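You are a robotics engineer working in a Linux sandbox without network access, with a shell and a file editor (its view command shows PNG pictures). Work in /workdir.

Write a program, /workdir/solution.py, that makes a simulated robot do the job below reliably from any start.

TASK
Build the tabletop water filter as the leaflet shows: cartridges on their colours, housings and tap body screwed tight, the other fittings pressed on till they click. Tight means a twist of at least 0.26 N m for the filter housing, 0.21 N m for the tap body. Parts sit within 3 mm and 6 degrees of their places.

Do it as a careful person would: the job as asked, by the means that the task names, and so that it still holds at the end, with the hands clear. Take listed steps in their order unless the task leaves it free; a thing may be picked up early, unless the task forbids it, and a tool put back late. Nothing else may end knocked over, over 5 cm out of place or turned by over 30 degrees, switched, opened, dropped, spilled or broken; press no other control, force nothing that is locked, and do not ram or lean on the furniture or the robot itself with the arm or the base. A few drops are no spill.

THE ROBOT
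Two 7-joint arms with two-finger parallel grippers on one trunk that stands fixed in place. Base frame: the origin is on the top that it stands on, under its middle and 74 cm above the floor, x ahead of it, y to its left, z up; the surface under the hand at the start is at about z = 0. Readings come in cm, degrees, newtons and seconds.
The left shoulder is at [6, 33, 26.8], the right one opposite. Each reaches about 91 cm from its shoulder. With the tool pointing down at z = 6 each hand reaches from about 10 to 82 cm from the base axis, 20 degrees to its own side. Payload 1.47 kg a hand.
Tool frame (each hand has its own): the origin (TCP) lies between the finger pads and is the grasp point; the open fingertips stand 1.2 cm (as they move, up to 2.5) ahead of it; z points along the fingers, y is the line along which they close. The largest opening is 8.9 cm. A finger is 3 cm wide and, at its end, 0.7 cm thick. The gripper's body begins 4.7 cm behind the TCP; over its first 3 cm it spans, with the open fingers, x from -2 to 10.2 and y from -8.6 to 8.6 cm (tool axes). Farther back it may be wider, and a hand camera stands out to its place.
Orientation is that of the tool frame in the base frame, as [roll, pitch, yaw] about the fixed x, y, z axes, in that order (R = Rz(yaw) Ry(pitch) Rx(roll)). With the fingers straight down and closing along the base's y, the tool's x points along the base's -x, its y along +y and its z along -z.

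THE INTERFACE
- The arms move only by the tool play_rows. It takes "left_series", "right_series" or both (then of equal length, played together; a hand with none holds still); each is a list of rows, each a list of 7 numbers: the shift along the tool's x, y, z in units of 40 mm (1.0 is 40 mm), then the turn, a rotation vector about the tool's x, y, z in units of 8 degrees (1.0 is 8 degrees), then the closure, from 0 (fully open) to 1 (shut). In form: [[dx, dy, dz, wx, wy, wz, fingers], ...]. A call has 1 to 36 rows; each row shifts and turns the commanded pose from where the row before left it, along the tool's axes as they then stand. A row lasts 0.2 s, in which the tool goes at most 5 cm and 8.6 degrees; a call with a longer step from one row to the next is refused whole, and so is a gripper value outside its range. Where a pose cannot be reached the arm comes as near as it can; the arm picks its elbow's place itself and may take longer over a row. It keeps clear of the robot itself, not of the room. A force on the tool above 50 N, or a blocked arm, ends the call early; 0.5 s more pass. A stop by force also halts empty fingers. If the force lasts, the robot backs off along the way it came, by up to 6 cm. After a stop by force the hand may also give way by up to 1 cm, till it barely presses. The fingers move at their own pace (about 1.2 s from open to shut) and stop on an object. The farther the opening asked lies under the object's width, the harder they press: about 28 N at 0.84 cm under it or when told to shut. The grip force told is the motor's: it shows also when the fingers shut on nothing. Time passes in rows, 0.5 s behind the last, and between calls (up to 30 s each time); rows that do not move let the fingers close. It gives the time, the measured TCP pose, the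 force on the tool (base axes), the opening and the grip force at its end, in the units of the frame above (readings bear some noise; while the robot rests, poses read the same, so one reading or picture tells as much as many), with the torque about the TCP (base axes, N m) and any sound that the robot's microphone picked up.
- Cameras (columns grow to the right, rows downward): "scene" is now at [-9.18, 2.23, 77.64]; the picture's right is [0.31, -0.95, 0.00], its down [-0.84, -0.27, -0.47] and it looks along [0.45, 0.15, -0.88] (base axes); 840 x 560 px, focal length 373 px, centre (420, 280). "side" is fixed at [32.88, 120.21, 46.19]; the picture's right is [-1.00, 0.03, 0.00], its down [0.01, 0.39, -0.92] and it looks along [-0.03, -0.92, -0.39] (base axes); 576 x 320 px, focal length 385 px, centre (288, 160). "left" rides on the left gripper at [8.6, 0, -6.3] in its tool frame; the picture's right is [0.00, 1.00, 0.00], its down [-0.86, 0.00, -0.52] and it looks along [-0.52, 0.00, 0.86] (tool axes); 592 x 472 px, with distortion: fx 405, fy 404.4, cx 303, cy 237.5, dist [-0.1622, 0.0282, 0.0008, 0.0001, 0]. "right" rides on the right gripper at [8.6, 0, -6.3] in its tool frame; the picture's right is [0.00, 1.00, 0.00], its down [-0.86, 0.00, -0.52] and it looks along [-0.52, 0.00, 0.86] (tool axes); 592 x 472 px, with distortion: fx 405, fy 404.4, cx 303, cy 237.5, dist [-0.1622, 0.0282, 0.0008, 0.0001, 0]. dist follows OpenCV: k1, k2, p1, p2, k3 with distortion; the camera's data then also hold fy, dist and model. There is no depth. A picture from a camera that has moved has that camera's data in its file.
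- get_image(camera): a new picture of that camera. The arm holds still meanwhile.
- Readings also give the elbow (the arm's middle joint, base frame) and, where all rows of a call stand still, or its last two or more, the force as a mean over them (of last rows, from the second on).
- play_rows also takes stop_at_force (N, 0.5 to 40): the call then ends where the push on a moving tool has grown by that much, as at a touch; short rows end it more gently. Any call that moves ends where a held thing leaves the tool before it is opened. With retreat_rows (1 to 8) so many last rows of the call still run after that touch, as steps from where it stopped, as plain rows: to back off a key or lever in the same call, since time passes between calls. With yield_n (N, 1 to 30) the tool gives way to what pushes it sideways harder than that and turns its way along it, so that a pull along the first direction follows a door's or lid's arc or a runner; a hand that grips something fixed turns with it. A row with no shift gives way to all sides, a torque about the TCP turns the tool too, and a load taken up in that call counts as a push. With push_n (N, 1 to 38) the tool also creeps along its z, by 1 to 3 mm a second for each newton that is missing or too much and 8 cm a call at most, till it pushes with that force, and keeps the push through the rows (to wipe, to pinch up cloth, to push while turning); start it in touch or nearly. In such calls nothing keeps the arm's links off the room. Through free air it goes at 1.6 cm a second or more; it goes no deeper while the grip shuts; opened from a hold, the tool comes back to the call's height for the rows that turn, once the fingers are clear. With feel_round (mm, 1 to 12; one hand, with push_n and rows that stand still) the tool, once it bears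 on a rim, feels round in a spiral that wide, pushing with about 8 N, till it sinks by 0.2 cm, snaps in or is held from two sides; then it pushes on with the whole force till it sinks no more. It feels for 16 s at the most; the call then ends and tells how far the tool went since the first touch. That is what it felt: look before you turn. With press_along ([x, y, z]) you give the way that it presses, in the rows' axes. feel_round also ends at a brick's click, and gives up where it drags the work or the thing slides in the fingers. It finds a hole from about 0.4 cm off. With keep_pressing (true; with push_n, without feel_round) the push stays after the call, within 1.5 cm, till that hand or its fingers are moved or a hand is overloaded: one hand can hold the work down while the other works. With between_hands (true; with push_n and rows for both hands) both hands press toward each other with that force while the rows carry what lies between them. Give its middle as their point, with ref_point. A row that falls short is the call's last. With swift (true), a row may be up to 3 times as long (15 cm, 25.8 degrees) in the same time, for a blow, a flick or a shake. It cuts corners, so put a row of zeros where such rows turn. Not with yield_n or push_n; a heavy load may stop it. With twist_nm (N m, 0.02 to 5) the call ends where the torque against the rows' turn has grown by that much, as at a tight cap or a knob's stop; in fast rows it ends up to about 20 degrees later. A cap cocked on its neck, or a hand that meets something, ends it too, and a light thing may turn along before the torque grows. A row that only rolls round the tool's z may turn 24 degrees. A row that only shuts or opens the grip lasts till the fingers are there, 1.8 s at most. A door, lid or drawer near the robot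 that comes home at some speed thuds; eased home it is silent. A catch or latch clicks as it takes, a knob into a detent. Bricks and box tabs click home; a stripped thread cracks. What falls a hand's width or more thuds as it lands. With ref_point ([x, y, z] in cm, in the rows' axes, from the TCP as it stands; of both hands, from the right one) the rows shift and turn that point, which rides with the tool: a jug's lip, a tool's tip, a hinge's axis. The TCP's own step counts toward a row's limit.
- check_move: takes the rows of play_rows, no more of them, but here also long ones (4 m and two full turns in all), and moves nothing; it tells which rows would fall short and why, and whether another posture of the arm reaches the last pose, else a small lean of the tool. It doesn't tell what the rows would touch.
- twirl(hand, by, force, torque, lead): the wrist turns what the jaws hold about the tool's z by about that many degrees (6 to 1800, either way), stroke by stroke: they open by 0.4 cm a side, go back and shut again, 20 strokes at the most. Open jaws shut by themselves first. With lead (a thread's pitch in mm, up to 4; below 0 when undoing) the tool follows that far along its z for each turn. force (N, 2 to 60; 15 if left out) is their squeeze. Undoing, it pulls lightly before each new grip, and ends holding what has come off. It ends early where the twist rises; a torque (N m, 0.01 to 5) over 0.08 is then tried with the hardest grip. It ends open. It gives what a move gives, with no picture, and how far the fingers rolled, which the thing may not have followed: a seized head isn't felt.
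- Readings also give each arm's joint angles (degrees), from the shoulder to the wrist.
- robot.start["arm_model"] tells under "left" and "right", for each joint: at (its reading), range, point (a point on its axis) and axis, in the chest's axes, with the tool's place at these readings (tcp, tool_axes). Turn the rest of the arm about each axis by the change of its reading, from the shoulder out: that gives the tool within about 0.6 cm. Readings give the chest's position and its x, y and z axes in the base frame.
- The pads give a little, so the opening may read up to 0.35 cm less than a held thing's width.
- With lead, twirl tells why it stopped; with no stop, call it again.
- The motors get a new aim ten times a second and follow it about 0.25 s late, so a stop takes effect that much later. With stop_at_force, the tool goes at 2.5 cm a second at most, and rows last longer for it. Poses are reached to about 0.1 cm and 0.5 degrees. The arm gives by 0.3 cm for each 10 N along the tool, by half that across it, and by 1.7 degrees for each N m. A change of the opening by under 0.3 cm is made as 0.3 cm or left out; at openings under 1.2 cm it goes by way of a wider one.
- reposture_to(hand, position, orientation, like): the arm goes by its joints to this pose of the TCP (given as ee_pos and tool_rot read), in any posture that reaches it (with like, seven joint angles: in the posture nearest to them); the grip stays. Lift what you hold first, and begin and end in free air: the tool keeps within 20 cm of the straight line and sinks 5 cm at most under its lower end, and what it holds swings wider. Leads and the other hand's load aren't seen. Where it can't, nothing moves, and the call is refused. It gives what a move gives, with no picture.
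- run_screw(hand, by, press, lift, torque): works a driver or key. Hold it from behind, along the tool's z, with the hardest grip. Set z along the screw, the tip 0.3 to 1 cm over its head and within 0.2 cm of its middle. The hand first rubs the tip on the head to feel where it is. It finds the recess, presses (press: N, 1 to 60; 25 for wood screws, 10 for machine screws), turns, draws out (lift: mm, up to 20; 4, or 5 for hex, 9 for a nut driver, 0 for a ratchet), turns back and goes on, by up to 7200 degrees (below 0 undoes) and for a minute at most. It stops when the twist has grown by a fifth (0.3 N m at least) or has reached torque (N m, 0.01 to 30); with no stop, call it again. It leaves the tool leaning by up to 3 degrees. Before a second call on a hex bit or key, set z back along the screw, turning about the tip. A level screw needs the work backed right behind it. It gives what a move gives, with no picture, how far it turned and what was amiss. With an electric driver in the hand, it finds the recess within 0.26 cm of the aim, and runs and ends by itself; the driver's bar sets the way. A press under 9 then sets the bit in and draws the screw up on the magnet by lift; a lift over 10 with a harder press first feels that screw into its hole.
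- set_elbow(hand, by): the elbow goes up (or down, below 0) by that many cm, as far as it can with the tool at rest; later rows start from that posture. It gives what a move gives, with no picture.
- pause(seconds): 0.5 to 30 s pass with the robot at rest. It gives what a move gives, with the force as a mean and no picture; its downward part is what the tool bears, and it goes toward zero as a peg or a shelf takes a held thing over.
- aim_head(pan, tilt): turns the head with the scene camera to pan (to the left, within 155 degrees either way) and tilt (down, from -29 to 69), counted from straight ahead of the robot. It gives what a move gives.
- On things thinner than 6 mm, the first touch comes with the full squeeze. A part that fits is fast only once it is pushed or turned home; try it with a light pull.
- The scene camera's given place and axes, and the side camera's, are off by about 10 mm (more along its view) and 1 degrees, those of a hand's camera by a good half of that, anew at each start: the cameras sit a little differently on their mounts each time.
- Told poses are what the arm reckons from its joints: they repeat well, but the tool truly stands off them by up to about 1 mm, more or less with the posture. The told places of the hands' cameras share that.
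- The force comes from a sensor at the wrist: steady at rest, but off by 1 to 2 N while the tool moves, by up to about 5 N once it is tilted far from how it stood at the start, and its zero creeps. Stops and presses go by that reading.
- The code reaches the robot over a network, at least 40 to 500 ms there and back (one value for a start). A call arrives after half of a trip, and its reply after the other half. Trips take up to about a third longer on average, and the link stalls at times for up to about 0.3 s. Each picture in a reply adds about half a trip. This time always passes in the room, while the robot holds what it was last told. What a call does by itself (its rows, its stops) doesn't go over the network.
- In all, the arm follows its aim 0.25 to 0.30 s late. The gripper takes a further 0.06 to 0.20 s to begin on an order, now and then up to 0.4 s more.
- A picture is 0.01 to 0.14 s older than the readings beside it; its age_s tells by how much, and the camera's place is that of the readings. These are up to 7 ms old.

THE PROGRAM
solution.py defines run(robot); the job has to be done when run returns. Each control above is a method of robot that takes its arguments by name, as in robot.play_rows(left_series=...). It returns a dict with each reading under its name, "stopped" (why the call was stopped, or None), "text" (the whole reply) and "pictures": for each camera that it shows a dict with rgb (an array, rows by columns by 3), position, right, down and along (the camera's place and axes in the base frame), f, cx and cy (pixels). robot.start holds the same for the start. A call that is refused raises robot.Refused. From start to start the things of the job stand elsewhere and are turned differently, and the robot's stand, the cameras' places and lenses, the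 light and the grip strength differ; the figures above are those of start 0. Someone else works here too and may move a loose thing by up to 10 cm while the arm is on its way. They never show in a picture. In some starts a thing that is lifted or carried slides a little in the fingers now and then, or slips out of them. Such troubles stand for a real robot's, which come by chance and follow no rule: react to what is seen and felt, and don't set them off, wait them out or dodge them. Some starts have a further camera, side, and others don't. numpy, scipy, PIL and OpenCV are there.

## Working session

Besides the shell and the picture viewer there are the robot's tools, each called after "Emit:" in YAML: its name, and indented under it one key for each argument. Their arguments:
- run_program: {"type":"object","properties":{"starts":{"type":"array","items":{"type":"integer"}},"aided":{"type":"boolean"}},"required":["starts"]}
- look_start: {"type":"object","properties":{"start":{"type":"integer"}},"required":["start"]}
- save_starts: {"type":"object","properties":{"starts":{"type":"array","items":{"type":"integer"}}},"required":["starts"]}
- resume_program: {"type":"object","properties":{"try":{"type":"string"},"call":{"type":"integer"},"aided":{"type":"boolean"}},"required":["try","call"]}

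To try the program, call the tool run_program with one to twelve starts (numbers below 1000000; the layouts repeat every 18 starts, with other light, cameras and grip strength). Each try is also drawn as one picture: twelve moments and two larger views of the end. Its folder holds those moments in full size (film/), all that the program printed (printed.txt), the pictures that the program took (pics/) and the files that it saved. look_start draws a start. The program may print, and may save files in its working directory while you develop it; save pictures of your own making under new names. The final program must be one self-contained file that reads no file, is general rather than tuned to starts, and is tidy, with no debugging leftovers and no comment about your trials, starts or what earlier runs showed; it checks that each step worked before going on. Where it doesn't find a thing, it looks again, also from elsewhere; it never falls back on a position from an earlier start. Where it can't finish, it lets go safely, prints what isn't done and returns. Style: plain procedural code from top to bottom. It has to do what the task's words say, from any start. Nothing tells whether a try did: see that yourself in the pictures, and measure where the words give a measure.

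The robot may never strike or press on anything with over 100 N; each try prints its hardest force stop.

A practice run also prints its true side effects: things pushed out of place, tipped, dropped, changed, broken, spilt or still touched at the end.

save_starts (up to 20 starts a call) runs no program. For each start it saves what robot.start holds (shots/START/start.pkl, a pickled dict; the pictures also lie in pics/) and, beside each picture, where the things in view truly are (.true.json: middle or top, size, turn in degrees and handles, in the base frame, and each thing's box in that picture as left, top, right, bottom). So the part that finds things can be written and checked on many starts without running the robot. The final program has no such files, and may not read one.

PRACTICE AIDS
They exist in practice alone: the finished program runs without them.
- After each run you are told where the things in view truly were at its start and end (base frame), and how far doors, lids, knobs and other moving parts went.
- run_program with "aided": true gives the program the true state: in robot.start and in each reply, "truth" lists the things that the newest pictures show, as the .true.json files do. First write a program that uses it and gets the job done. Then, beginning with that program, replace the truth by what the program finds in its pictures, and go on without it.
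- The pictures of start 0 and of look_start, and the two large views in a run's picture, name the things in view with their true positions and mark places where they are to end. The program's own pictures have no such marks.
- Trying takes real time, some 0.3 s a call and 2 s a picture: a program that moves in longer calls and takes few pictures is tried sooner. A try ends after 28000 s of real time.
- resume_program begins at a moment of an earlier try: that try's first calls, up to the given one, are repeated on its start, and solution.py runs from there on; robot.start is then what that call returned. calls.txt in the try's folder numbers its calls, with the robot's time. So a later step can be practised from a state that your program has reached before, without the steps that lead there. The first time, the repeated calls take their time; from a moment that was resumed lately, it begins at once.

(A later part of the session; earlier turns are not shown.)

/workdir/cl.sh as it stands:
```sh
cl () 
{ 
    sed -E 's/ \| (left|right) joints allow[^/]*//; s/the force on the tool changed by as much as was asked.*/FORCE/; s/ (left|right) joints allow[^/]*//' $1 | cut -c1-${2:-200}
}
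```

```bash
cd /workdir; cat src/70_plan.py; cat x/drop.py; cat dev.py; cat build.py
```

```text
# ---------------------------------------------------------------- planning a move
# A way is a dict: hand, width of the hold, gap a side and slant on the way in, grasp (the tool's pose in the thing's
# frame), goal (the thing's pose where it is let go) and final (whether that is its place in the filter).

ALL_ROUND = range(0, 360, 10)
CARTRIDGE = [((0,), (0, 0), 3.8, (6.4, 7.4), (5.5, 7.0, 4.0, 8.3, 2.4, 0.9))]
ELBOW = [((90, 270), (0, 0), 1.8, (1.0, 1.8), (1.5, 2.0)), ((0, 180), (0, -0.5), 2.8, (1.0,), (1.9, 2.3))]
HOLDS = {  # yaws of the tool, middle and width of the hold, heights of the fingertips from above and from the side
    "ring": [((0, 180), (0, 2.4), 0.8, (0.1, 0.18), ())],
    "yellow cartridge": CARTRIDGE, "black cartridge": CARTRIDGE, "green cartridge": CARTRIDGE,
    "housing": [((0,), (0, 0), 5.6, (7.0, 8.0), (6.0, 7.5, 4.5, 8.8, 2.5, 1.0))],
    "drip well": [((0, 180), (0, 0), 5.6, (0.7,), ()), ((90, 270), (0, 0), 6.6, (0.7,), ())],
    "tap washer": [((0,), (0, 0), 3.8, (0.1, 0.2), ())],
    "mineral cartridge": [((0,), (0, 0), 3.2, (5.2, 6.2), (4.5, 6.0, 3.0, 7.2, 1.0))],
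    "drip grid": [(range(0, 360, 15), (2.06, 0), 1.28, (1.62,), ())],
    "tap body": [((0,), (0, 0), 2.8, (2.9, 3.5), (2.5, 3.3, 1.0))],
    "flow knob": [((0,), (0, 0), 2.8, (0.6, 1.1), (1.0,))],
    "gauge": [((0,), (0, 0), 4.0, (1.7, 2.2), (2.5, 2.0))],
    "orange elbow": ELBOW, "red elbow": ELBOW,
    "spout": [((0, 180), (0.7, 0), 1.2, (6.0,), ()), ((90, 270), (0, 0), 1.2, (), (4.0, 5.0))],
}
SCREWED = {"housing": 0.26, "tap body": 0.21}  # the least twist, in N m
DROPPED = {"ring": 1.7, "tap washer": 0.65}  # how far above its place the fingertips have to stay
ENTRY = {"ring": 0, "yellow cartridge": 2.35, "black cartridge": 2.35, "green cartridge": 2.35, "housing": 0.9,
         "drip well": 0.5, "tap washer": 1.0, "drip grid": 1.45, "tap body": 0.95, "mineral cartridge": 1.3, "flow knob": 1.3,
         "gauge": 1.3, "orange elbow": 1.3, "red elbow": 1.3, "spout": 1.3}  # how far above its seat a thing may meet it
FROM_ABOVE, FROM_ASIDE = (0, 15, -15, 30, -30), (45, -45, 60, -60, 70, -70, 35, -35)  # tilts of the tool off a thing's axis
FROM_BELOW = (90, -90, 110, -110, 120, -120, 135, -135, 145, -145)
EMPTY = dict.fromkeys(("tight", "near", "roomy"), np.zeros(MAP_SHAPE, np.float32))


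def grasps(kind, tilts):
    """The ways to hold a thing with the tool tilted off its axis; a camera lowered or behind an arch sees less well."""
    found = []
    for yaws, centre, width, tips, sides in HOLDS[kind]:
        for tilt in tilts:
            sin, cos = abs(np.sin(np.radians(tilt))), abs(np.cos(np.radians(tilt)))
            if abs(tilt) <= 30:
                places = [(rank + max(tilt / 5, -tilt / 2.5), 0.75 * (tilt != 0), tip + 1.5 * sin) for rank, tip in enumerate(tips)]
            else:
                dips = (0.6, 0.45) if kind not in ROUND else (min(width / 2 - 0.35, 2.0), 0.8)
                places = [(rank + 3 * shallow, dip - 1.5 * cos, height)
                          for rank, height in enumerate(sides) for shallow, dip in enumerate(dips)]
            for cost, past, height in places:
                pose = pointing_down((np.sign(tilt) * past, 0, height), 0, tilt) @ shift(0, 0, -fingertip(width))
                found += [{"cost": cost + 6 * ((kind, yaw) == ("spout", 0)), "width": width, "tips": height,
                           "grasp": placed(*centre, 0, yaw) @ pose} for yaw in yaws]
    return found


def end_grasps(kind):
    """The ways to hold a short thing that lies on its side between its two ends."""
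    length = SHAPES[kind]["points"][:, 2].max()
    across = shift(0, 0, length / 2) @ turn((1, 0, 0), 90)
    return [{"cost": 3 * aside ** 2 + 10 * (0.55 - dip) ** 2 - 1.5, "width": length,
             "grasp": turn(UP, spin) @ across @ turn(UP, flip) @ shift(aside, 0, dip - fingertip(length))}
            for spin, flip in product((0,) if kind in ROUND else ALL_ROUND, (0, 180))
            for dip, aside in product((0.55, 0.2, -0.1), (0, 0.5, -0.5, 1, -1, 1.3, -1.3)) if length < 7]


def bend_grasps(kind):
    """The ways to hold a spout that lies on its side by its bend."""
    return [{"cost": 3, "width": 1.6, "grasp": shift(3.35, 0, 7) @ turn((0, 1, 0), angle) @ shift(0, 0, 3.13)
             @ turn((1, 0, 0), side) @ turn(UP, flip) @ shift(0, 0, 0.4 - fingertip(1.6))}
            for angle, side, flip in product(range(-60, 61, 30), (90, -90), (0, 180)) if kind == "spout"]


def askew_grasps(kind):
    """The ways to hold an elbow with the edges of the pads, which may then be turned a little off its nose."""
    return [{"cost": 0, "width": 1.8, "tips": tip,
             "grasp": turn(UP, 90 + angle) @ pointing_down((1.05, 0, tip), flip) @ shift(0, 0, -fingertip(1.8))}
            for angle, flip, tip in product((20, -20), (0, 180), (1.0, 1.8)) if kind.endswith("elbow")]


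def touches(kind):
    """The ways to set the shut fingertips on a point of a thing, given by tilt and by where along the tips it is."""
    return [{"cost": abs(tilt) / 2 + 2 * abs(along), "width": 0,
             "grasp": pointing_down((0, 0, 0), yaw, tilt) @ shift(along, 0, -fingertip(0))}
            for tilt, along in [(tilt, 1.5 * np.sign(tilt)) for tilt in FROM_ABOVE] + [(0, 0.8), (0, -0.8)]
            for yaw in ((0,) if kind in ROUND else ALL_ROUND)]


def spins(kind):
    return ALL_ROUND if kind in ROUND else (0,)


def crowding(pose, width, gap, room, own):
    """A cost for how close the gripper comes to things as it opens by gap a side; None where it would touch one."""
    if lean(pose) > 76 or abs(pose[2, 1]) > 0.55:
        return None
    fingers, rest = (carry(pose, np.vstack(pair)) for pair in zip(gripper_points(width), gripper_points(width + 2 * gap)))
    if headroom(room["tight"], fingers) < 0.07 or min(headroom(room["near"], rest), headroom(own, rest)) < 0.3:
        return None
    return 2.0 * sum((headroom(room["near"], fingers) < 0, headroom(room["roomy"], fingers) < 0,
                      headroom(room["roomy"], rest) < 1))


def own_map(kind, pose):
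    heights = np.zeros(MAP_SHAPE, np.float32)
    stamp(heights, SHAPES[kind], pose)
    return widened(heights, 0.5)


def parked_robot(hand):
    """Balls round the mast and the other arm at its park."""
    return np.vstack([MAST, standing_balls(OTHER[hand], S[OTHER[hand]]["parked"])])


def reaches(hand, pose, width, room):
    """Whether the arm can hold the tool at the pose, clear of the robot and the room."""
    return is_clear(hand, posture(hand, pose), hand_points(width), parked_robot(hand), room)


def strain(hand, pose):
    """A cost for the wrist being very far from the shoulder or very near, for leaning, and for a wound-up roll."""
    *_, lean_x, lean_y, yaw = polar(hand, pose)
    reach = np.linalg.norm((pose[:3, 3] - 24 * pose[:3, 2] - S[hand]["points"][1])[:2])
    return (max(reach - 62, 0) / 3 + max(27 - reach, 0) / 1.5 + reach / 40
            + (yaw / 110) ** 2 + max(lean_y, 0) / 25 + abs(lean_x) / 30 + lean(pose) ** 2 / 1200)


def way_in(way, at, room, own):
    """The slant along which the hand can come to its grip: from straight above, or else along the tool; or None."""
    hand, width, gap = way["hand"], way["width"], way["gap"]
    if not reaches(hand, at, width + 2 * gap, room):
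        return None
    for slant in (UP, at[:3, 2] / at[2, 2])[:1 + (14 < lean(at) < 56)]:
        if (all(reaches(hand, raised(at, up, slant), width + 2 * gap, room) for up in (5, 2.5))
                and all(crowding(raised(at, up, slant), width, gap, room, own) is not None for up in (0.7, 1.5, 2.5, 4))):
            return slant
    return None


def is_among(hand, at, places):
    """Whether the hand's tool pose is about one of the (hand, pose) places."""
    return any(hand == whose and np.linalg.norm(at[:3, 3] - other[:3, 3]) < 1.2
               and np.linalg.norm(turn_vector(inverse(at) @ other)) < 22 for whose, other in places)


def ways_to_take(kind, pose, holds, room, banned, own=None):
    """The ways in which a hand can take a thing with one of the holds, spun where it is round; the best first."""
    if time.process_time() > S["deadline"]:
        return
    own, ways, tried = own_map(kind, pose) if own is None else own, [], list(banned)
    for hold in holds:
        for spin in spins(kind):
            grasp = turn(UP, spin) @ hold["grasp"]
            at = pose @ grasp
            for rank, gap in enumerate((0.8, 0.5, 0.3) if hold["width"] else (0,)):
                cost = crowding(at, hold["width"], gap, room, own)
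                if cost is not None:
                    cost += hold["cost"] + 2 * rank + 8 * abs(at[2, 1])
                    ways += [{**hold, "hand": hand, "gap": gap, "spin": spin, "grasp": grasp,
                              "cost": cost + strain(hand, at) + 1.5 * (hand != S["busy"])}
                             for hand in ([hold["hand"]] if "hand" in hold else HANDS)]
                    break
    for way in sorted(ways, key=lambda way: way["cost"]):
        at = pose @ way["grasp"]
        way["slant"] = None if is_among(way["hand"], at, tried) else way_in(way, at, room, own)
        if way["slant"] is not None:
            tried.append((way["hand"], at))
            yield way


def release_pose(kind, goal, way):
    """Where a thing is let go: above the goal if the fingertips need that to stay clear."""
    tips = carry(goal @ way["grasp"], gripper_points(way["width"])[0])[:, 2].min()
    floor = lowest(kind, goal) + (DROPPED.get(kind, 0.12) if way["final"] else 0.12)
    return raised(goal, max(floor - tips, 0))


def ways_to_put(kind, goal, way, yaws, room):
    """The way, with each of the goal's yaws in which its hand can leave the thing there; the best first."""
    own, options = own_map(kind, goal), []
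    stroke = 30 if way["final"] and kind in SCREWED else 0
    for yaw in yaws:
        pose = placed(*goal[:3, 3], yaw) @ shift(*-goal[:3, 3]) @ goal
        release = release_pose(kind, pose, way)
        costs = [crowding(release @ turn(UP, part) @ way["grasp"], way["width"], 0.3, room, own)
                 for part in range(-stroke, stroke + 1, 10)]
        if None not in costs:
            options.append((np.mean(costs) + strain(way["hand"], release @ way["grasp"]), yaw, pose, release))
    for cost, _, pose, release in sorted(options, key=lambda option: option[:2]):
        if all(reaches(way["hand"], release @ turn(UP, part) @ way["grasp"], way["width"], room) for part in {-stroke, stroke}):
            yield {**way, "goal": pose, "cost": way["cost"] + cost}


def endings(kind, pose, goal, room, banned):
    """The holds, each with its hand, with which a thing can be put in its place. A lying spout cannot be stood up."""
    ends, tilts = [], (0,) if kind in SCREWED else FROM_ASIDE if kind == "spout" and not upright(pose) else FROM_ABOVE
    for holds in (grasps(kind, tilts), askew_grasps(kind)):
        for hold, hand in product(holds, HANDS):
            ways = (way for way in ways_to_put(kind, goal, {**hold, "hand": hand, "final": True}, spins(kind), room)
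                    if not is_among(hand, way["goal"] @ way["grasp"], banned))
            ends += islice((way for way in islice(ways, 4) if brings(kind, park_pose(hand), S[hand]["parked"], way, room)), 1)
        if ends:
            break
    return ends


def free_spots(radius, hands, near, room):
    """Places with that much room on the bare table or in a tray, which the hands reach well; the best first."""
    heights = room["exact"][::2, ::2]
    on_table, in_tray = (cv2.distanceTransform(level.astype(np.uint8), cv2.DIST_L2, 5)[::3, ::3] / 2
                         for level in (S["bare"] & (heights < 0.1), S["table"] & (np.abs(heights - 0.5) < 0.05)))
    free, spots = on_table + in_tray, GROUND[::3, ::3] + (in_tray > 0)[..., None] * 0.5 * UP
    cost = (np.linalg.norm(spots - near, axis=2) / 15 + np.maximum(radius + 6 - free, 0)
            + np.maximum(np.abs(spots[..., 0] - 32) - 14, 0) / 2)
    for hand in HANDS:
        distance = np.linalg.norm((spots - S[hand]["points"][1])[..., :2], axis=2)
        cost += (1 if hand in hands else 0.2) * (np.maximum(distance - 56, 0) ** 2 / 25 + np.maximum(28 - distance, 0) / 2)
    cost[free < radius + 1.5] = np.inf
    while cost.min() < 30:
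        spot = spots[np.unravel_index(cost.argmin(), cost.shape)]
        above = [(hand, pointing_down(spot + 10 * UP, bearing(spot - S[hand]["points"][1]))) for hand in set(hands)]
        good = all(reaches(hand, pose, 4, room) for hand, pose in above)
        cost[np.linalg.norm(spots - spot, axis=2) < (8 if good else 4)] = np.inf
        if good:
            yield spot


def ways_aside(kind, rest, way, taker, near, room):
    """The way, with goals at free spots where the thing rests in the given pose for the taker's hand."""
    radius = np.linalg.norm(carry(rest, SHAPES[kind]["points"])[:, :2], axis=1).max()
    for spot in islice(free_spots(radius, (way["hand"], taker), near, room), 5):
        yield from islice(ways_to_put(kind, shift(*spot) @ rest, {**way, "final": False}, range(0, 360, 40), room), 4)


def hover_pose(kind, pose, way):
    """The tool's pose for a close look at a thing before it is gripped: with the fingertips clear above it."""
    top = carry(pose, SHAPES[kind]["points"])[:, 2].max()
    tips = carry(pose @ way["grasp"], gripper_points(way["width"])[0])[:, 2].min()
    return raised(pose @ way["grasp"], max(top + 1.5 - tips, 3.5), way["slant"])


def hover_height(kind, way):
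    """How far above its goal a thing is held for a look at both."""
    return 2.5 if not way["final"] else 11 if kind == "housing" else ENTRY[kind] + 2.2


def brings(kind, start, angles, way, room):
    """Whether the arm finds a way from the start, with the thing in its hand, to the hover over the goal."""
    load = hand_points(way["width"], carry(inverse(way["grasp"]), SHAPES[kind]["points"][::3]))
    end = raised(release_pose(kind, way["goal"], way) @ way["grasp"], hover_height(kind, way))
    return route(way["hand"], start, angles, end, load, room, parked_robot(way["hand"])) is not None


def has_route(kind, pose, way, room):
    """Whether the arm finds a way from its park to the thing, and with the thing to the goal."""
    hand, at, points = way["hand"], pose @ way["grasp"], hand_points(way["width"] + 2 * way["gap"])
    there = route(hand, park_pose(hand), S[hand]["parked"], hover_pose(kind, pose, way), points, room, parked_robot(hand))
    return there and brings(kind, at, solve(hand, there[-1], at, 12), way, room)


@lru_cache(maxsize=None)
def resting_holds(kind, tilts, lying):
    """A thing's rests, lying or standing, and the holds with which it can be left so on the table."""
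    rests, holds, kept = [np.eye(4)], grasps(kind, tilts), []
    if lying:
        sides = [side for side in (LYING if kind in ROUND else LOOKS[kind][3]) if side[0]]
        rests = [resting(kind, *side) @ turn(UP, spin) for side in sides for spin in spins(kind)]
        holds += end_grasps(kind) + bend_grasps(kind)
    owns = [own_map(kind, rest) for rest in rests]
    for hold in holds if rests else []:
        at, own = min(((rest @ hold["grasp"], own) for rest, own in zip(rests, owns)), key=lambda pair: lean(pair[0]))
        if crowding(raised(at, 0.1), hold["width"], 0.3, EMPTY, own) is not None:
            kept.append({**hold, "cost": hold["cost"] + lean(at) ** 2 / 1200})
    return rests, kept


def next_move(kind, pose, ends, room, banned, depth):
    """A move after which depth more take the thing to its place with one of the endings; or None."""
    if depth == 0:
        ways = ({**way, "goal": way["goal"] @ turn(UP, -way["spin"])}
                for way in islice(ways_to_take(kind, pose, ends if upright(pose) or kind == "spout" else [], room, banned), 8))
        return next((way for way in ways if has_route(kind, pose, way, room)), None)
    choices, near = [], (middle(SHAPES[kind], pose) + ends[0]["goal"][:3, 3]) / 2 * (1, 1, 0)
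    if not upright(pose) and (depth > 1 or kind == "spout"):
        choices.append(resting_holds(kind, FROM_ASIDE + FROM_BELOW, True))
    if kind != "spout":
        choices.append(resting_holds(kind, FROM_ABOVE if upright(pose) else FROM_ASIDE, False))
    for rests, holds in choices:
        for way in islice(ways_to_take(kind, pose, holds, room, banned), 8):
            taker = min(ends, key=lambda end: end["cost"] - 2 * (end["hand"] == way["hand"]))["hand"]
            moves = ways_aside(kind, min(rests, key=lambda rest: lean(rest @ way["grasp"])), way, taker, near, room)
            for move in islice((move for move in moves if next_move(kind, move["goal"], ends, room, [], depth - 1)), 2):
                if has_route(kind, pose, move, room):
                    return move
    return None


def plan(thing, goal, banned, depths=(0, 1, 2)):
    """A thing's next move: to its place if a hand can do that, or else to a free spot to be gripped anew; or None."""
    kind, room = thing["kind"], map_room(others_than(thing))
    ends = {}
    for margin, depth, around in product(MARGINS, depths, PARKS):
        choose_park(around)
        S["margin"], S["deadline"] = margin, time.process_time() + 10 + 15 * depth
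        if (margin, around) not in ends:
            ends[margin, around] = endings(kind, thing["pose"], goal, room, banned)
        way = ends[margin, around] and next_move(kind, thing["pose"], ends[margin, around], room, banned, depth)
        if way:
            return way
    return None
def _start(robot):
    robot=_Rec(robot); S.clear(); S.update(robot=robot,reading=robot.start,views=[],fine={},heard='',searches=0,busy=None,things=[],bumps=0)
    return robot
def _steps(which):
    for k in which:
        kind,loc=STEPS[k]; S['step']=k; S['cap']=min(S['reading']['t']+330,LIMIT); save_state()
        try: mount(kind,loc)
        except Exception as e:
            note('ERROR',kind,repr(e),_tb.format_exc()[-400:] if not isinstance(e,Trouble) else '',said()); print('ERR',kind,repr(e)[:60])
            if any(S[h]['load'] is not None for h in HANDS) or S['bumps'] or S['reading']['t']>LIMIT: return
    S['cap']=1e9; withdraw()
def run(robot):
    t0=_tm.time(); robot=_start(robot); learn_arms(robot.start)
    survey(); note('things',[t['kind'][:5] for t in S['things']])
    S['things']+=[{'kind':STEPS[k][0],'pose':S['base']['pose']@STEPS[k][1],'mounted':True} for k in GHOST.get(_ST,[])]
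    _steps(WHICH.get(_ST,range(len(STEPS))))
    print(round(S['reading']['t']),round(_tm.time()-t0),round(_tm.process_time()))
LIMIT=2100
GHOST={}
WHICH={}
DROP={51:[1,9,12,15,18],85:[4,10,13,17,18],60:[0,7,11,14,18],28:[5,12,14,16,17]}
_bring=bring
def bring(thing,way,height):
    k=S['step']
    if k in DROP.get(_ST,[]) and way['final']:
        DROP[_ST].remove(k); hand=way['hand']; rng=np.random.default_rng(_ST*100+k)
        up=rng.uniform(3,13); frac=rng.uniform(.2,.6)*(up>7 or k==18)
        to=shift(*(frac*(way['goal'][:3,3]-thing['pose'][:3,3])*(1,1,0)))@raised(tool(hand),up)
        rise(hand,up)
        if frac and lacking_height(to,tool_points(hand),S['room'],0)<1:
            with suppress(Trouble): travel(hand,to)
        set_grip(hand,opening(hand)+.6); note('DROPPED',thing['kind'],tool(hand)[:3,3])
        raise Lost('test drop')
    return _bring(thing,way,height)

# ---- development recorder
import pickle as _pk, time as _tm, os as _os, traceback as _tb
_ST=int(_os.getcwd().split('start')[-1].split('_')[0]) if 'start' in _os.getcwd() else -1
class _Rec:
    def __init__(s, robot):
        s._r=robot; s.start=robot.start; s.Refused=robot.Refused; s.n=0; s.f=open('log.pkl','wb'); _pk.dump(('start',{},robot.start,0),s.f); s.t=_tm.process_time(); s.truth=None
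    def __getattr__(s, name):
        def f(**kw):
            cpu=_tm.process_time()-s.t
            if S['reading']['t']>S.get('cap',1e9): S['cap']=1e9; raise TimeoutError('cap')
            try: r=getattr(s._r,name)(**kw)
            except s.Refused as e:
                _pk.dump((name,kw,str(e),cpu),s.f); s.f.flush(); s.n+=1; s.t=_tm.process_time(); raise
            r['wall']=_tm.time(); _pk.dump((name,kw,r,cpu),s.f); s.f.flush(); s.n+=1; s.t=_tm.process_time()
            if name=='get_image': s.truth=r.get('truth')
            return r
        return f
def _fmt(a):
    if isinstance(a,np.ndarray) and a.shape==(4,4): a=np.r_[a[:3,3],turn_vector(a)]
    if isinstance(a,(np.ndarray,list,tuple)): return '['+' '.join(_fmt(x) for x in a)+']'
    if isinstance(a,(float,np.floating)): return ('%.2f'%a).replace('-0.00','0').replace('0.00','0') if abs(a)<10 else '%.1f'%a
    return str(a)
def note(*a,view=None,pose=None):
    n=getattr(S['robot'],'n',0)
    open('notes.txt','a').write('%d %.0f '%(n,S['reading']['t'])+' '.join(_fmt(x) for x in a)+'\n')
    if view is not None:
        q=project(view,before(view,pose),outline(view,SHAPES[a[1]],before(view,pose),400)[0]); im=view['image'][...,::-1].copy()
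        for p in q: cv2.circle(im,tuple(np.round(p*8).astype(int)),3,(0,255,0),-1,cv2.LINE_AA,3)
        _os.makedirs('o',exist_ok=True); cv2.imwrite('o/%04d_%s.jpg'%(n,a[0]),cv2.rotate(im,cv2.ROTATE_180),[1,88])
def save_state():
    _pk.dump({k:v for k,v in S.items() if k not in('robot','views','room','reading')},open('state%04d.pkl'%S['robot'].n,'wb'))
def said():
    t=S['reading']['text']; return ' / '.join(l for l in t.split('\n') if not l.startswith(('left_','right_','chest','head','t:')))[:400]
def true_rel(name,goal):
    T=[t for t in S['robot'].truth or [] if t['name']==name]
    if not T: return None
    t=min(T,key=lambda t:np.linalg.norm(np.array(t['centre'][:2])-goal[:2,3])); return np.r_[np.array(t['centre'][:2])-goal[:2,3],t['foot_top_z'][0]-TOP,t['tilt'],t['yaw']]
_TN={'housing':'filter housing','ring':'sealing ring','gauge':'pressure gauge'}
import sys,glob
src=''.join(open(f).read().rstrip('\n')+'\n\n' for f in sorted(glob.glob('/workdir/src/*.py'))).rstrip('\n')+'\n'
open('/workdir/core.py','w').write(src)
if len(sys.argv)>1: src+=open('/workdir/dev.py').read()+'\n'+open(sys.argv[1]).read()
if len(sys.argv)>1 or '--final' in sys.argv or True: open('/workdir/solution.py','w').write(src)
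```

```bash
cd /workdir; cp -r src src_c13; . ./cl.sh; cat t74.py; for r in runs/01[3-7]_*; do grep -hE '^[0-9]+ [0-9]+ after (spout|gauge|flow|mineral|red|orange|tap body|housing)' $r/notes.txt | awk -v r=$(basename $r) '{k=$4; q=($5 ~ /^[0-9]/)?$5:$6; printf "%s:%s ", substr(k,1,4), q} END {print r}'; done
```

```text
import re,glob
for f in sorted(glob.glob('runs/01[14567]_start*/notes.txt')):
    if '016_start33' in f: continue
    Ls=[l.rstrip() for l in open(f) if re.match(r'\d',l)]
    for i,l in enumerate(Ls):
        m=re.match(r'(\d+) \d+ held (.*?) ([\d.]+) \[(.*?)\] \| ([\d.]+) \[(.*?)\]',l)
        if m and float(m[5])>1.15*float(m[3])+.02:
            nxt=next((x for x in Ls[i:i+8] if re.search(' (touch|set) ',x)),'')
            print(f[5:16].replace('_start','/').strip('/n'),m[1],m[2][:9],m[3],m[5],m[6],'->',' '.join(re.sub(r'\[.*','',nxt).split()[2::][::-1][:1]),nxt.split()[2] if nxt else '')
013_start6
hous:0.59 014_start31
hous:0.71 hous:0.73 hous:0.75 mine:0.63 014_start41
hous:0.74 hous:0.75 hous:0.76 mine:0.58 014_start42
hous:0.71 hous:0.71 hous:0.74 mine:0.55 014_start44
tap:0.61 spou:0.57 015_start37
oran:0.55 red:0.61 015_start49
hous:0.64 hous:0.67 hous:0.69 mine:0.62 tap:0.67 flow:0.61 oran:0.56 red:0.61 gaug:0.74 spou:0.66 016_start29
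hous:0.64 hous:0.69 hous:0.67 mine:0.55 flow:0.62 oran:0.51 red:0.63 016_start33
hous:0.66 hous:0.66 hous:0.67 mine:0.57 tap:0.68 flow:0.74 oran:0.60 red:0.62 gaug:0.68 spou:0.71 016_start35
hous:0.68 hous:0.62 hous:0.61 mine:0.56 tap:0.63 flow:0.76 oran:0.56 red:0.66 gaug:0.65 spou:0.28 016_start67
hous:0.60 hous:0.65 hous:0.74 mine:0.52 tap:0.55 flow:0.69 red:0.61 gaug:0.56 spou:0.73 017_start28
hous:0.66 hous:0.65 hous:0.65 mine:0.54 tap:0.63 flow:0.66 oran:0.55 gaug:0.70 spou:0.54 spou:0.25 017_start51
hous:0.73 hous:0.72 hous:0.71 mine:0.59 tap:0.64 flow:0.73 oran:0.51 red:0.57 gaug:0.70 spou:0.33 017_start60
hous:0.70 hous:0.68 hous:0.68 mine:0.60 tap:0.66 flow:0.77 oran:0.59 red:0.66 gaug:0.60 spou:0.36 017_start85grep: runs/013_start6/notes.txt: No such file or directory
```

```bash
cd /workdir; cat t67.py; cat t69.py; cat t68.py; ls w/fall_* | wc -l; cat dv.py | head -60
```

```text
# planning for things that have fallen at random places
from t10 import *
rng=np.random.default_rng(int(sys.argv[1])); N=int(sys.argv[2]); only=[int(a) for a in sys.argv[3:]]
import os
W=sorted(int(f[1:-4]) for f in os.listdir('w') if f[1:-4].isdigit())
for n in range(N):
    st=rng.choice(W); k=rng.choice(only or range(19)); world(st); b=S['base']['pose']
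    for kind,loc in STEPS[:k]:
        t=[t for t in S['things'] if t['kind']==kind and not t.get('mounted')][0]; t.update(pose=b@loc,mounted=True)
    kind,loc=STEPS[k]; t=[t for t in S['things'] if t['kind']==kind and not t.get('mounted')][0]; goal=b@loc
    H=height_map(others_than(t)); rests=LOOKS[kind][3]+(FALLEN[kind][3] if kind in FALLEN else [])
    rests=[r for r in rests if r[0]] or rests
    for _ in range(500):
        p=t['pose'][:3,3]+rng.random()**.5*(goal[:3,3]-t['pose'][:3,3])+np.r_[rng.normal(size=2)*6,0]; p[2]=0
        if not on_ground(S['table'],p): continue
        r=rests[rng.integers(len(rests))]; p[2]=supports(kind,p)[0]; pose=placed(*p,rng.random()*360)@resting(kind,*r)
        P=carry(pose,SHAPES[kind]['points'])
        if headroom(H,P)>-.1 and H[cells(P)].min()>p[2]-.6 and H[cells(P)].max()<p[2]+.4: break
    t['pose']=pose; line='%d %d %s %s %s'%(st,k,kind,r,(inverse(b)@pose)[:3,3].round(0)); t0=time.process_time()
    pickle.dump((dict(S),k),open('/tmp/fall.%s.pkl'%sys.argv[1],'wb'))
    for j in range(4):
        w=plan(t,goal,[])
        if not w: line+=' FAIL'; os.rename('/tmp/fall.%s.pkl'%sys.argv[1],'w/fall_%s_%d.pkl'%(sys.argv[1],n)); line+=' %d'%n; break
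        line+=' '+w['hand'][0]+'%.0f/%.0f'%(lean(t['pose']@w['grasp']),lean(w['goal']@w['grasp'])); t['pose']=w['goal']
        if w['final']: break
    else: line+=' LOOP'
    print(line,'%.0fs'%(time.process_time()-t0),flush=True)
from t10 import *
import glob
for f in sorted(glob.glob(sys.argv[1])):
    s,k=pickle.load(open(f,'rb')); S.clear(); S.update(s); kind,loc=STEPS[k]; goal=S['base']['pose']@loc
    t=[t for t in S['things'] if t['kind']==kind and not t.get('mounted')][0]; line=f+' '+kind; t0=time.process_time()
    core.seek=lambda kind:S['things'].append(t0_); t0_=t; S['things']=[o for o in S['things'] if o is t or o['kind']!=kind or o.get('mounted')]
    for j in range(6):
        try: t,w=choose(kind,goal,[])
        except Trouble: line+=' FAIL'; break
        line+=' '+t['kind'][:3]+':'+w['hand'][0]+'%.0f/%.0f'%(lean(t['pose']@w['grasp']),lean(w['goal']@w['grasp'])); t['pose']=w['goal']
        if w['final']: break
    else: line+=' LOOP'
    print(line,'%.0fs'%(time.process_time()-t0),flush=True)
from t10 import *
import glob
ims=[]
for f in sorted(glob.glob(sys.argv[1])):
    s,k=pickle.load(open(f,'rb')); S.clear(); S.update(s); kind,loc=STEPS[k]
    t=[t for t in S['things'] if t['kind']==kind and not t.get('mounted')][0]
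    H=height_map(S['things']); im=cv2.applyColorMap(np.clip(np.sqrt(np.maximum(H,0)/15)*255,0,255).astype(np.uint8),cv2.COLORMAP_TURBO)
    r,c=cells(middle(SHAPES[kind],t['pose'])); im=np.ascontiguousarray(im[r-60:r+60,c-60:c+60][::-1,::-1]); im=cv2.resize(im,None,fx=2.5,fy=2.5,interpolation=0)
    cv2.putText(im,f[7:-4]+' '+kind[:9]+' %.0f %.0f'%tuple(t['pose'][:2,3]),(2,14),0,.5,(255,255,255),1); ims.append(im)
ims+=[ims[0]*0]*(-len(ims)%5); cv2.imwrite('v/a.jpg',np.vstack([np.hstack(ims[i:i+5]) for i in range(0,len(ims),5)]))
30
# dev helpers on top of core
from core import *
import core,lg,pickle,time
from mont import mont
np.set_printoptions(precision=2,suppress=True,linewidth=170)
def setup(L):
    S.clear(); S.update(reading=L[0][2],views=[],fine={}); learn_arms(L[0][2]); V=[]
    for h,p,r,t in lg.pics(L):
        if h in HANDS: S['reading']=r; v=make_view(h,p); v['truth']=t; V.append(v)
    S['views']=V; return V
def overlay(view,things,size=480,margin=25,gamma=.8,crop=True,text=None):
    Q=[project(view,before(view,p),outline(view,f,before(view,p),500)[0]) for f,p in things]; Q=np.vstack(Q+[np.zeros((0,2))])
    if crop and len(Q): lo=np.maximum(Q.min(0)-margin,0).astype(int); hi=np.minimum(Q.max(0)+margin,(WIDTH,HEIGHT)).astype(int)
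    else: lo,hi=np.array([0,0]),np.array([WIDTH,HEIGHT])
    zoom=size/max(hi-lo)
    im=cv2.resize((255*(view['image'][lo[1]:hi[1],lo[0]:hi[0],::-1]/255.)**gamma).astype(np.uint8),None,fx=zoom,fy=zoom,interpolation=cv2.INTER_CUBIC)
    for q in Q: cv2.circle(im,tuple(np.round(((q-lo+.5)*zoom-.5)*8).astype(int)),5,(0,255,0),-1,cv2.LINE_AA,3)
    im=cv2.rotate(im,cv2.ROTATE_180)
    if text: cv2.putText(im,text,(3,14),0,.5,(0,255,255),1,cv2.LINE_AA)
    return im
def tbase(L):
    t=[t for t in L[0][2]['truth'] if t['name']=='filter base'][0]; return placed(*t['centre'][:2],0,t['yaw'])
def six(p): return np.r_[p[:3,3],turn_vector(p)]
def setup6(st):
    L=lg.load(6,st); V=setup(L); b,c=pickle.load(open('/workdir/c6.pkl','rb'))[st]
    for h in HANDS: S[h].update(c[h])
    S['things']=[{'kind':'base','pose':b}]; return L,V,b
def mapimg(H,scale=12):
    im=cv2.applyColorMap(np.clip(np.sqrt(np.maximum(H,0)/scale)*255,0,255).astype(np.uint8),cv2.COLORMAP_TURBO)
    return np.ascontiguousarray(im[160:560,200:860][::-1,::-1])
import glob
def state(run,st,k=0):
    """restores S from the k-th saved state; returns the log and all views"""
    L=lg.load(run,st); V=setup(L); S.update(pickle.load(open(sorted(glob.glob('/workdir/runs/%03d_start%d/state*.pkl'%(run,st)))[k],'rb')))
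    n=[i for i,r in enumerate(L) if r[0]=='get_image' and r[1]['camera'] in HANDS]
    for v,i in zip(V,n): v['n']=i
    return L,V
```

```bash
cd /workdir; python3 build.py; ls w/fall_* | tr '\n' ' '; python3 t74.py | cut -c1-120
```

```text
w/fall_1_10.pkl w/fall_1_20.pkl w/fall_1_27.pkl w/fall_1_32.pkl w/fall_1_34.pkl w/fall_1_36.pkl w/fall_1_37.pkl w/fall_1_43.pkl w/fall_1_44.pkl w/fall_1_5.pkl w/fall_1_53.pkl w/fall_1_6.pkl w/fall_2_18.pkl w/fall_3_1.pkl w/fall_3_13.pkl w/fall_3_25.pkl w/fall_3_38.pkl w/fall_3_5.pkl w/fall_3_53.pkl w/fall_3_68.pkl w/fall_3_76.pkl w/fall_4_13.pkl w/fall_4_14.pkl w/fall_4_27.pkl w/fall_4_3.pkl w/fall_4_31.pkl w/fall_4_40.pkl w/fall_4_49.pkl w/fall_4_52.pkl w/fall_4_55.pkl 011/23 293 drip well 0.33 0.44 -0.18 -0.01 0.20 0.29 -2.35 0.01 -> 0.01 set
011/23 308 drip well 0.23 0.29 -0.11 -0.05 0.06 0.04 -3.40 -0.03 -> 0.30 touch
011/23 436 drip grid 0.14 0.41 -0.22 -0.01 0.47 0.14 -17.1 0.63 -> 0.32 set
011/23 606 flow knob 0.34 0.59 -0.01 0.01 -0.08 -0.16 -20.9 -0.09 -> 0.05 set
011/23 619 flow knob 0.09 0.21 -0.60 -0.01 0.06 0.04 -6.35 0.14 -> -0.09 set
011/23 621 flow knob 0.21 0.48 0.09 0 -0.57 -0.04 25.5 0.06 -> -0.09 set
011/23 634 flow knob 0.29 0.50 -0.10 0 -0.31 0.16 17.1 -0.59 -> -0.08 set
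011/23 647 flow knob 0.30 0.50 -0.32 0 -0.27 0.13 15.7 -0.26 -> -0.10 set
011/23 660 flow knob 0.28 0.38 -0.56 0.02 -0.08 -0.19 9.88 -0.27 -> -0.08 set
011/23 662 flow knob 0.56 0.73 0.27 -0.01 -0.41 -0.15 8.05 0.76 -> -0.08 set
011/23 675 flow knob 0.01 0.46 -0.51 -0.01 -0.20 -0.03 13.4 0.30 -> -0.09 set
011/23 688 flow knob 0.01 0.35 -0.66 -0.01 0.07 0.09 -3.79 0.28 -> -0.10 set
011/23 690 flow knob 0.32 0.49 0.24 0.01 -0.68 0.13 18.6 -0.45 -> -0.10 set
011/23 703 flow knob 0.28 0.49 -0.33 0 -0.27 0.01 15.8 0.09 -> -0.09 set
011/23 719 flow knob 0.28 0.50 -0.13 0 -0.30 -0.52 18.6 1.52 -> -0.08 set
011/23 740 flow knob 0.50 0.61 -0.03 0 -0.32 -0.04 11.5 0.12 -> 0.02 set
011/23 983 gauge 0.13 0.23 0.06 0 0.40 0.07 15.1 -0.16 -> -0.44 set
011/23 996 gauge 0.08 0.25 0.27 0.01 -0.23 0.47 13.4 -1.18 -> -0.38 set
011/23 1009 gauge 0.11 0.18 0.21 0.03 -0.33 0.26 18.6 -0.82 -> -0.45 set
011/23 1034 gauge 0.11 0.24 0.28 0 -0.29 -0.17 13.6 0.40 -> -0.36 set
011/23 1047 gauge 0.09 0.17 -0.15 -0.01 0.27 -0.27 14.6 0.83 -> -0.40 set
011/23 1061 gauge 0.10 0.24 0.23 0 -0.29 0.29 13.4 -0.64 -> -0.38 set
011/23 1074 gauge 0.08 0.27 -0.17 -0.02 0.18 -0.01 14.5 -0.11 -> -0.13 set
011/23 1076 gauge 0.28 0.35 -0.58 0.02 0.15 -0.24 -11.4 -0.43 -> -0.13 set
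011/23 1078 gauge 0.33 0.42 0.60 0.01 -0.73 -0.29 -4.66 -0.08 -> -0.13 set
011/23 1090 gauge 0.11 0.18 0.01 0 -0.20 0.41 14.9 -1.12 -> -0.37 set
011/23 1092 gauge 0.13 0.20 -0.08 -0.04 -0.02 -0.60 -4.14 2.01 -> -0.37 set
011/23 1103 gauge 0.11 0.15 -0.08 0.03 -0.07 0.03 3.35 -0.32 -> -0.43 set
011/23 1120 spout 0.44 0.60 0.12 -0.03 1.52 -0.55 -3.07 -4.54 -> -0.32 touch
011/24 79 ring 0.43 0.52 -0.20 0.08 -0.08 -2.81 -8.31 -2.02 -> -0.20 set
011/24 493 flow knob 0.40 0.56 -0.07 0 0.14 0.03 -4.19 0.25 -> 1.06 touch
011/24 554 gauge 0.26 0.49 -0.18 0 0.08 0.46 4.68 -0.63 -> 0.09 touch
011/25 344 tap body 0.45 0.54 -0.17 -0.03 0.32 0.11 1.37 0.09 -> -0.37 set
011/25 435 flow knob 0.46 0.57 -0.08 0 0.12 0.11 -3.44 0.83 -> 1.02 touch
014/31 49 ring 0.54 0.74 -0.15 0.19 -0.20 4.38 -10.0 3.75 -> 0.03 touch
014/41 290 mineral c 0.32 0.41 0.02 -0.01 0.36 0.03 4.27 0.10 -> -0.01 set
014/41 417 tap body 0.28 0.45 -0.07 0.03 0.01 -0.40 23.6 0.74 -> 0.96 set
014/41 419 tap body 0.43 0.62 -0.33 -0.02 0.14 0.27 16.6 -0.68 -> 0.96 set
014/42 56 ring 0.08 0.45 -0.26 0.04 -0.19 4.16 -3.27 -0.04 -> -0.13 set
014/42 273 drip well 0.30 0.41 -0.17 0.01 0.08 0.23 -4.08 -0.14 -> 0.34 touch
014/42 351 drip grid 0.19 0.29 -1.29 0.14 0.24 0.19 -4.51 -0.61 -> 0.92 set
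014/42 356 drip grid 0.21 0.31 -1.82 0.16 0.82 -0.09 -16.5 -0.30 -> -0.06 set
014/44 260 drip well 0.30 0.37 -0.20 0.01 0.27 -0.11 -1.55 0 -> 0.40 touch
016/29 425 flow knob 0.34 0.54 -0.34 0.01 0.36 -0.11 -4.21 -0.82 -> 0.95 touch
016/29 544 gauge 0.47 0.76 0.42 -0.03 -0.43 -0.17 -0.68 -0.73 -> -0.17 touch
016/35 64 ring 0.12 0.68 -0.78 -0.50 0.53 -0.65 -15.5 -1.76 -> 0.01 touch
016/35 85 ring 0.10 0.71 -0.40 0.20 -0.29 -2.39 2.22 2.69 -> -0.03 touch
016/35 281 housing 0.53 0.65 0.15 0.02 0.25 -0.02 13.9 0.84 -> 0.76 set
016/35 411 mineral c 0.35 0.60 0.19 0 0.69 -0.03 16.0 0.41 -> 0.37 set
016/35 586 flow knob 0.40 0.67 -0.48 -0.01 0.81 0.06 -6.82 0.43 -> 0.59 touch
016/35 724 spout 0.45 0.66 0.05 -0.05 -0.18 -0.14 6.31 -1.27 -> 1.01 touch
016/67 388 flow knob 0.40 0.65 -0.45 -0.03 0.61 0.12 -9.42 1.04 -> 0.70 touch
016/67 536 spout 0.60 0.72 0.09 -0.04 0.57 0.11 -0.09 -2.53 -> 0.74 touch
017/28 99 ring 0.52 0.62 0.35 -0.08 -0.17 1.25 -9.52 -0.46 -> -0.01 touch
017/28 734 red elbow 0.43 0.68 -0.59 0.02 0.68 -0.11 0.23 -0.74 -> -0.07 set
017/51 186 green car 0.28 0.52 -0.09 -0.01 -0.45 0.04 -4.44 0.65 -> 0.32 set
017/51 370 drip well 0.31 0.39 0.20 -0.01 -0.35 0.24 -10.2 -0.12 -> 0.97 set
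017/51 592 flow knob 0.47 0.61 0.03 0 0.08 0.03 -3.64 0.16 -> 1.26 touch
017/51 813 spout 0.27 0.40 0.15 -0.03 -0.18 -0.96 -5.54 -1.12 -> 1.49 touch
017/51 851 spout 0.64 0.77 0.21 -0.01 -0.53 -0.11 0.14 0.05 -> 1.97 touch
017/51 858 spout 0.30 0.41 -0.12 -0.01 1.49 -0.30 -5.20 -1.91 -> -0.74 set
017/51 893 spout 0.43 0.53 0.15 0.06 -0.24 -0.25 -0.68 -2.46 -> 1.37 touch
017/60 87 ring 0.07 0.49 -0.47 -0.03 -0.10 3.19 -2.58 -1.24 -> 0.02 touch
017/60 353 mineral c 0.29 0.36 -0.12 0.02 0.38 -0.05 3.35 -0.69 -> -0.18 set
017/60 355 mineral c 0.36 0.44 0.07 -0.02 0.02 0.03 2.71 0.61 -> -0.18 set
017/60 538 flow knob 0.48 0.59 0.03 0 0.09 0.02 -3.93 0.03 -> 1.26 touch
017/85 326 drip well 0.27 0.37 -0.23 0.02 -0.19 0.87 -0.09 -2.30 -> 0.33 touch
017/85 401 tap body 0.32 0.50 -0.03 0 0.18 0 -4.05 -0.16 -> 0.10 set
017/85 489 flow knob 0.52 0.69 -0.05 -0.01 0.11 -0.09 -3.19 -0.39 -> 1.29 touch
```

```bash
cd /workdir; cat t10.py; cat t22.py; python3 t68.py 'w/fall_*.pkl'
```

```text
from dv import *
import sys
core.note=lambda *a,**k:None
def world(st):
    S.clear(); S.update(pickle.load(open('/workdir/w/w%d.pkl'%st,'rb')))
    if st==0 and not any(t['kind']=='black cartridge' for t in S['things']): S['things'].append({'kind':'black cartridge','pose':placed(35.4,73.8,0)})
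    choose_park(115); S['deadline']=1e9; S['busy']=None; [S[h].setdefault('zero',np.zeros(6)) for h in HANDS]
    return None,None,S['base']['pose']
def job(b,line):
    t0=time.process_time()
    for kind,loc in STEPS:
        c=[t for t in S['things'] if t['kind']==kind and not t.get('done')]; t=c[0]; line+=' |'+kind[:3]; t1=time.process_time()
        for k in range(4):
            w=plan(t,b@loc,[])
            if not w: line+=" FAIL"; break
            T1,T2=t['pose']@w['grasp'],w['goal']@w['grasp']
            line+=' '+w['hand'][0]+('%.0f/%.0f'%(lean(T1),lean(T2)) if lean(T1)>2 or lean(T2)>2 else '')+('@%.0f'%bearing((inverse(b)@T2)[:3,0]) if w['final'] and kind.split()[-1] in('body','knob') else '')+('!' if w['gap']<.4 else '')
            t['pose']=w['goal']; S['busy']=w['hand']
            if w['final']: break
        else: line+=' LOOP'
        t['done']=True; t['pose']=b@loc
        if time.process_time()-t1>5: line+='[%.0fs]'%(time.process_time()-t1)
    print(line,'%.0fs'%(time.process_time()-t0),flush=True)
if __name__=='__main__':
  for st in map(int,sys.argv[1:]):
    L,V,b=world(st); job(b,'%d'%st)
def why(hand,pose,width,room):
    angles=posture(hand,pose)
    if angles is None: return 'noIK %s'%polar(hand,pose).round()
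    g,balls=self_gap(hand,angles,hand_points(width)[::3],parked_robot(hand))
    return '%s m%.0f gap%.1f head%.1f'%(angles.round(),joint_margin(hand,angles),g,headroom(room['widest'],balls[12:,:3]-balls[12:,3:]*UP))
# whole job on the kinematic stand-in
from t10 import *
import fake
class F(fake.Fake):
    def play_rows(s,**kw):
        r=super().play_rows(**kw); r['stopped']=None; r['heard']=''; r['text']=''
        for h in HANDS:
            if h+'_series' in kw:
                if kw[h+'_series'][-1][6]>.999: r[h+'_opening']=W[0]
                if 'stop_at_force' in kw: s.t+=.3
                if 'twist_nm' in kw:
                    s.tw+=sum(x[5] for x in kw[h+'_series'])*8
                    if s.tw>1050: s.tw=0; r['stopped']='twist'
                elif len(kw[h+'_series'])==2 and -kw[h+'_series'][0][2]*4<-.4 and 'stop_at_force' not in kw and W[1]: r['heard']='snap'
        return r
    def reposture_to(s,hand,position,orientation,like):
        s.r=dict(s.r); s.calls+=1; s.t+=1+np.abs(np.array(like)-s.r[hand+'_joint angles']).max()/50; s.sw+=1
        s.r[hand+'_ee_pos']=position; s.r[hand+'_tool_rot']=orientation; s.r[hand+'_joint angles']=like; s.r['stopped']=None; s.r['t']=s.t; return s.r
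W=[0,0]
import faulthandler; faulthandler.dump_traceback_later(500,exit=True)
t0=core.take
def take2(thing,way): W[:]=way['width'],thing['kind'] in PRESSED; return t0(thing,way)
core.tighten=lambda *a:True; core.screw=lambda *a:None; core.take=take2; core.look=lambda h:None; core.best_variant=lambda k,p,*a:(.8,p); core.settle=lambda k,p,*a:(p,.8,0); core.find_in_hand=lambda *a:False; core.find_base=lambda *a:None; core.tare=lambda h:None; core.felt=lambda h:np.zeros(6); core.in_place=lambda *a:True; core.gives_way=lambda h:S.update(heard="snap") or True; core.said=lambda:''
core.note=lambda *a,**k: a[0] in('TROUBLE','LOST','MOVED','bear') and print('  ',*a)
for st in map(int,sys.argv[1:]):
    world(st); L=lg.load(8 if st>11 else 6,st); R=F(core,L[0][2]); R.tw=R.sw=0; R.r['stopped']=None; S.update(robot=R,reading=R.r,fine={},bumps=0,heard=''); S['room']=map_room(S['things'])
    for h in HANDS: park(h)
    o=''
    for kind,loc in STEPS:
        t=R.t; mount(kind,loc); o+=' %s%.0f'%(kind[:3],R.t-t)
    print(st,o,'total %.0f calls %d swings %d'%(R.t,R.calls,R.sw))
```

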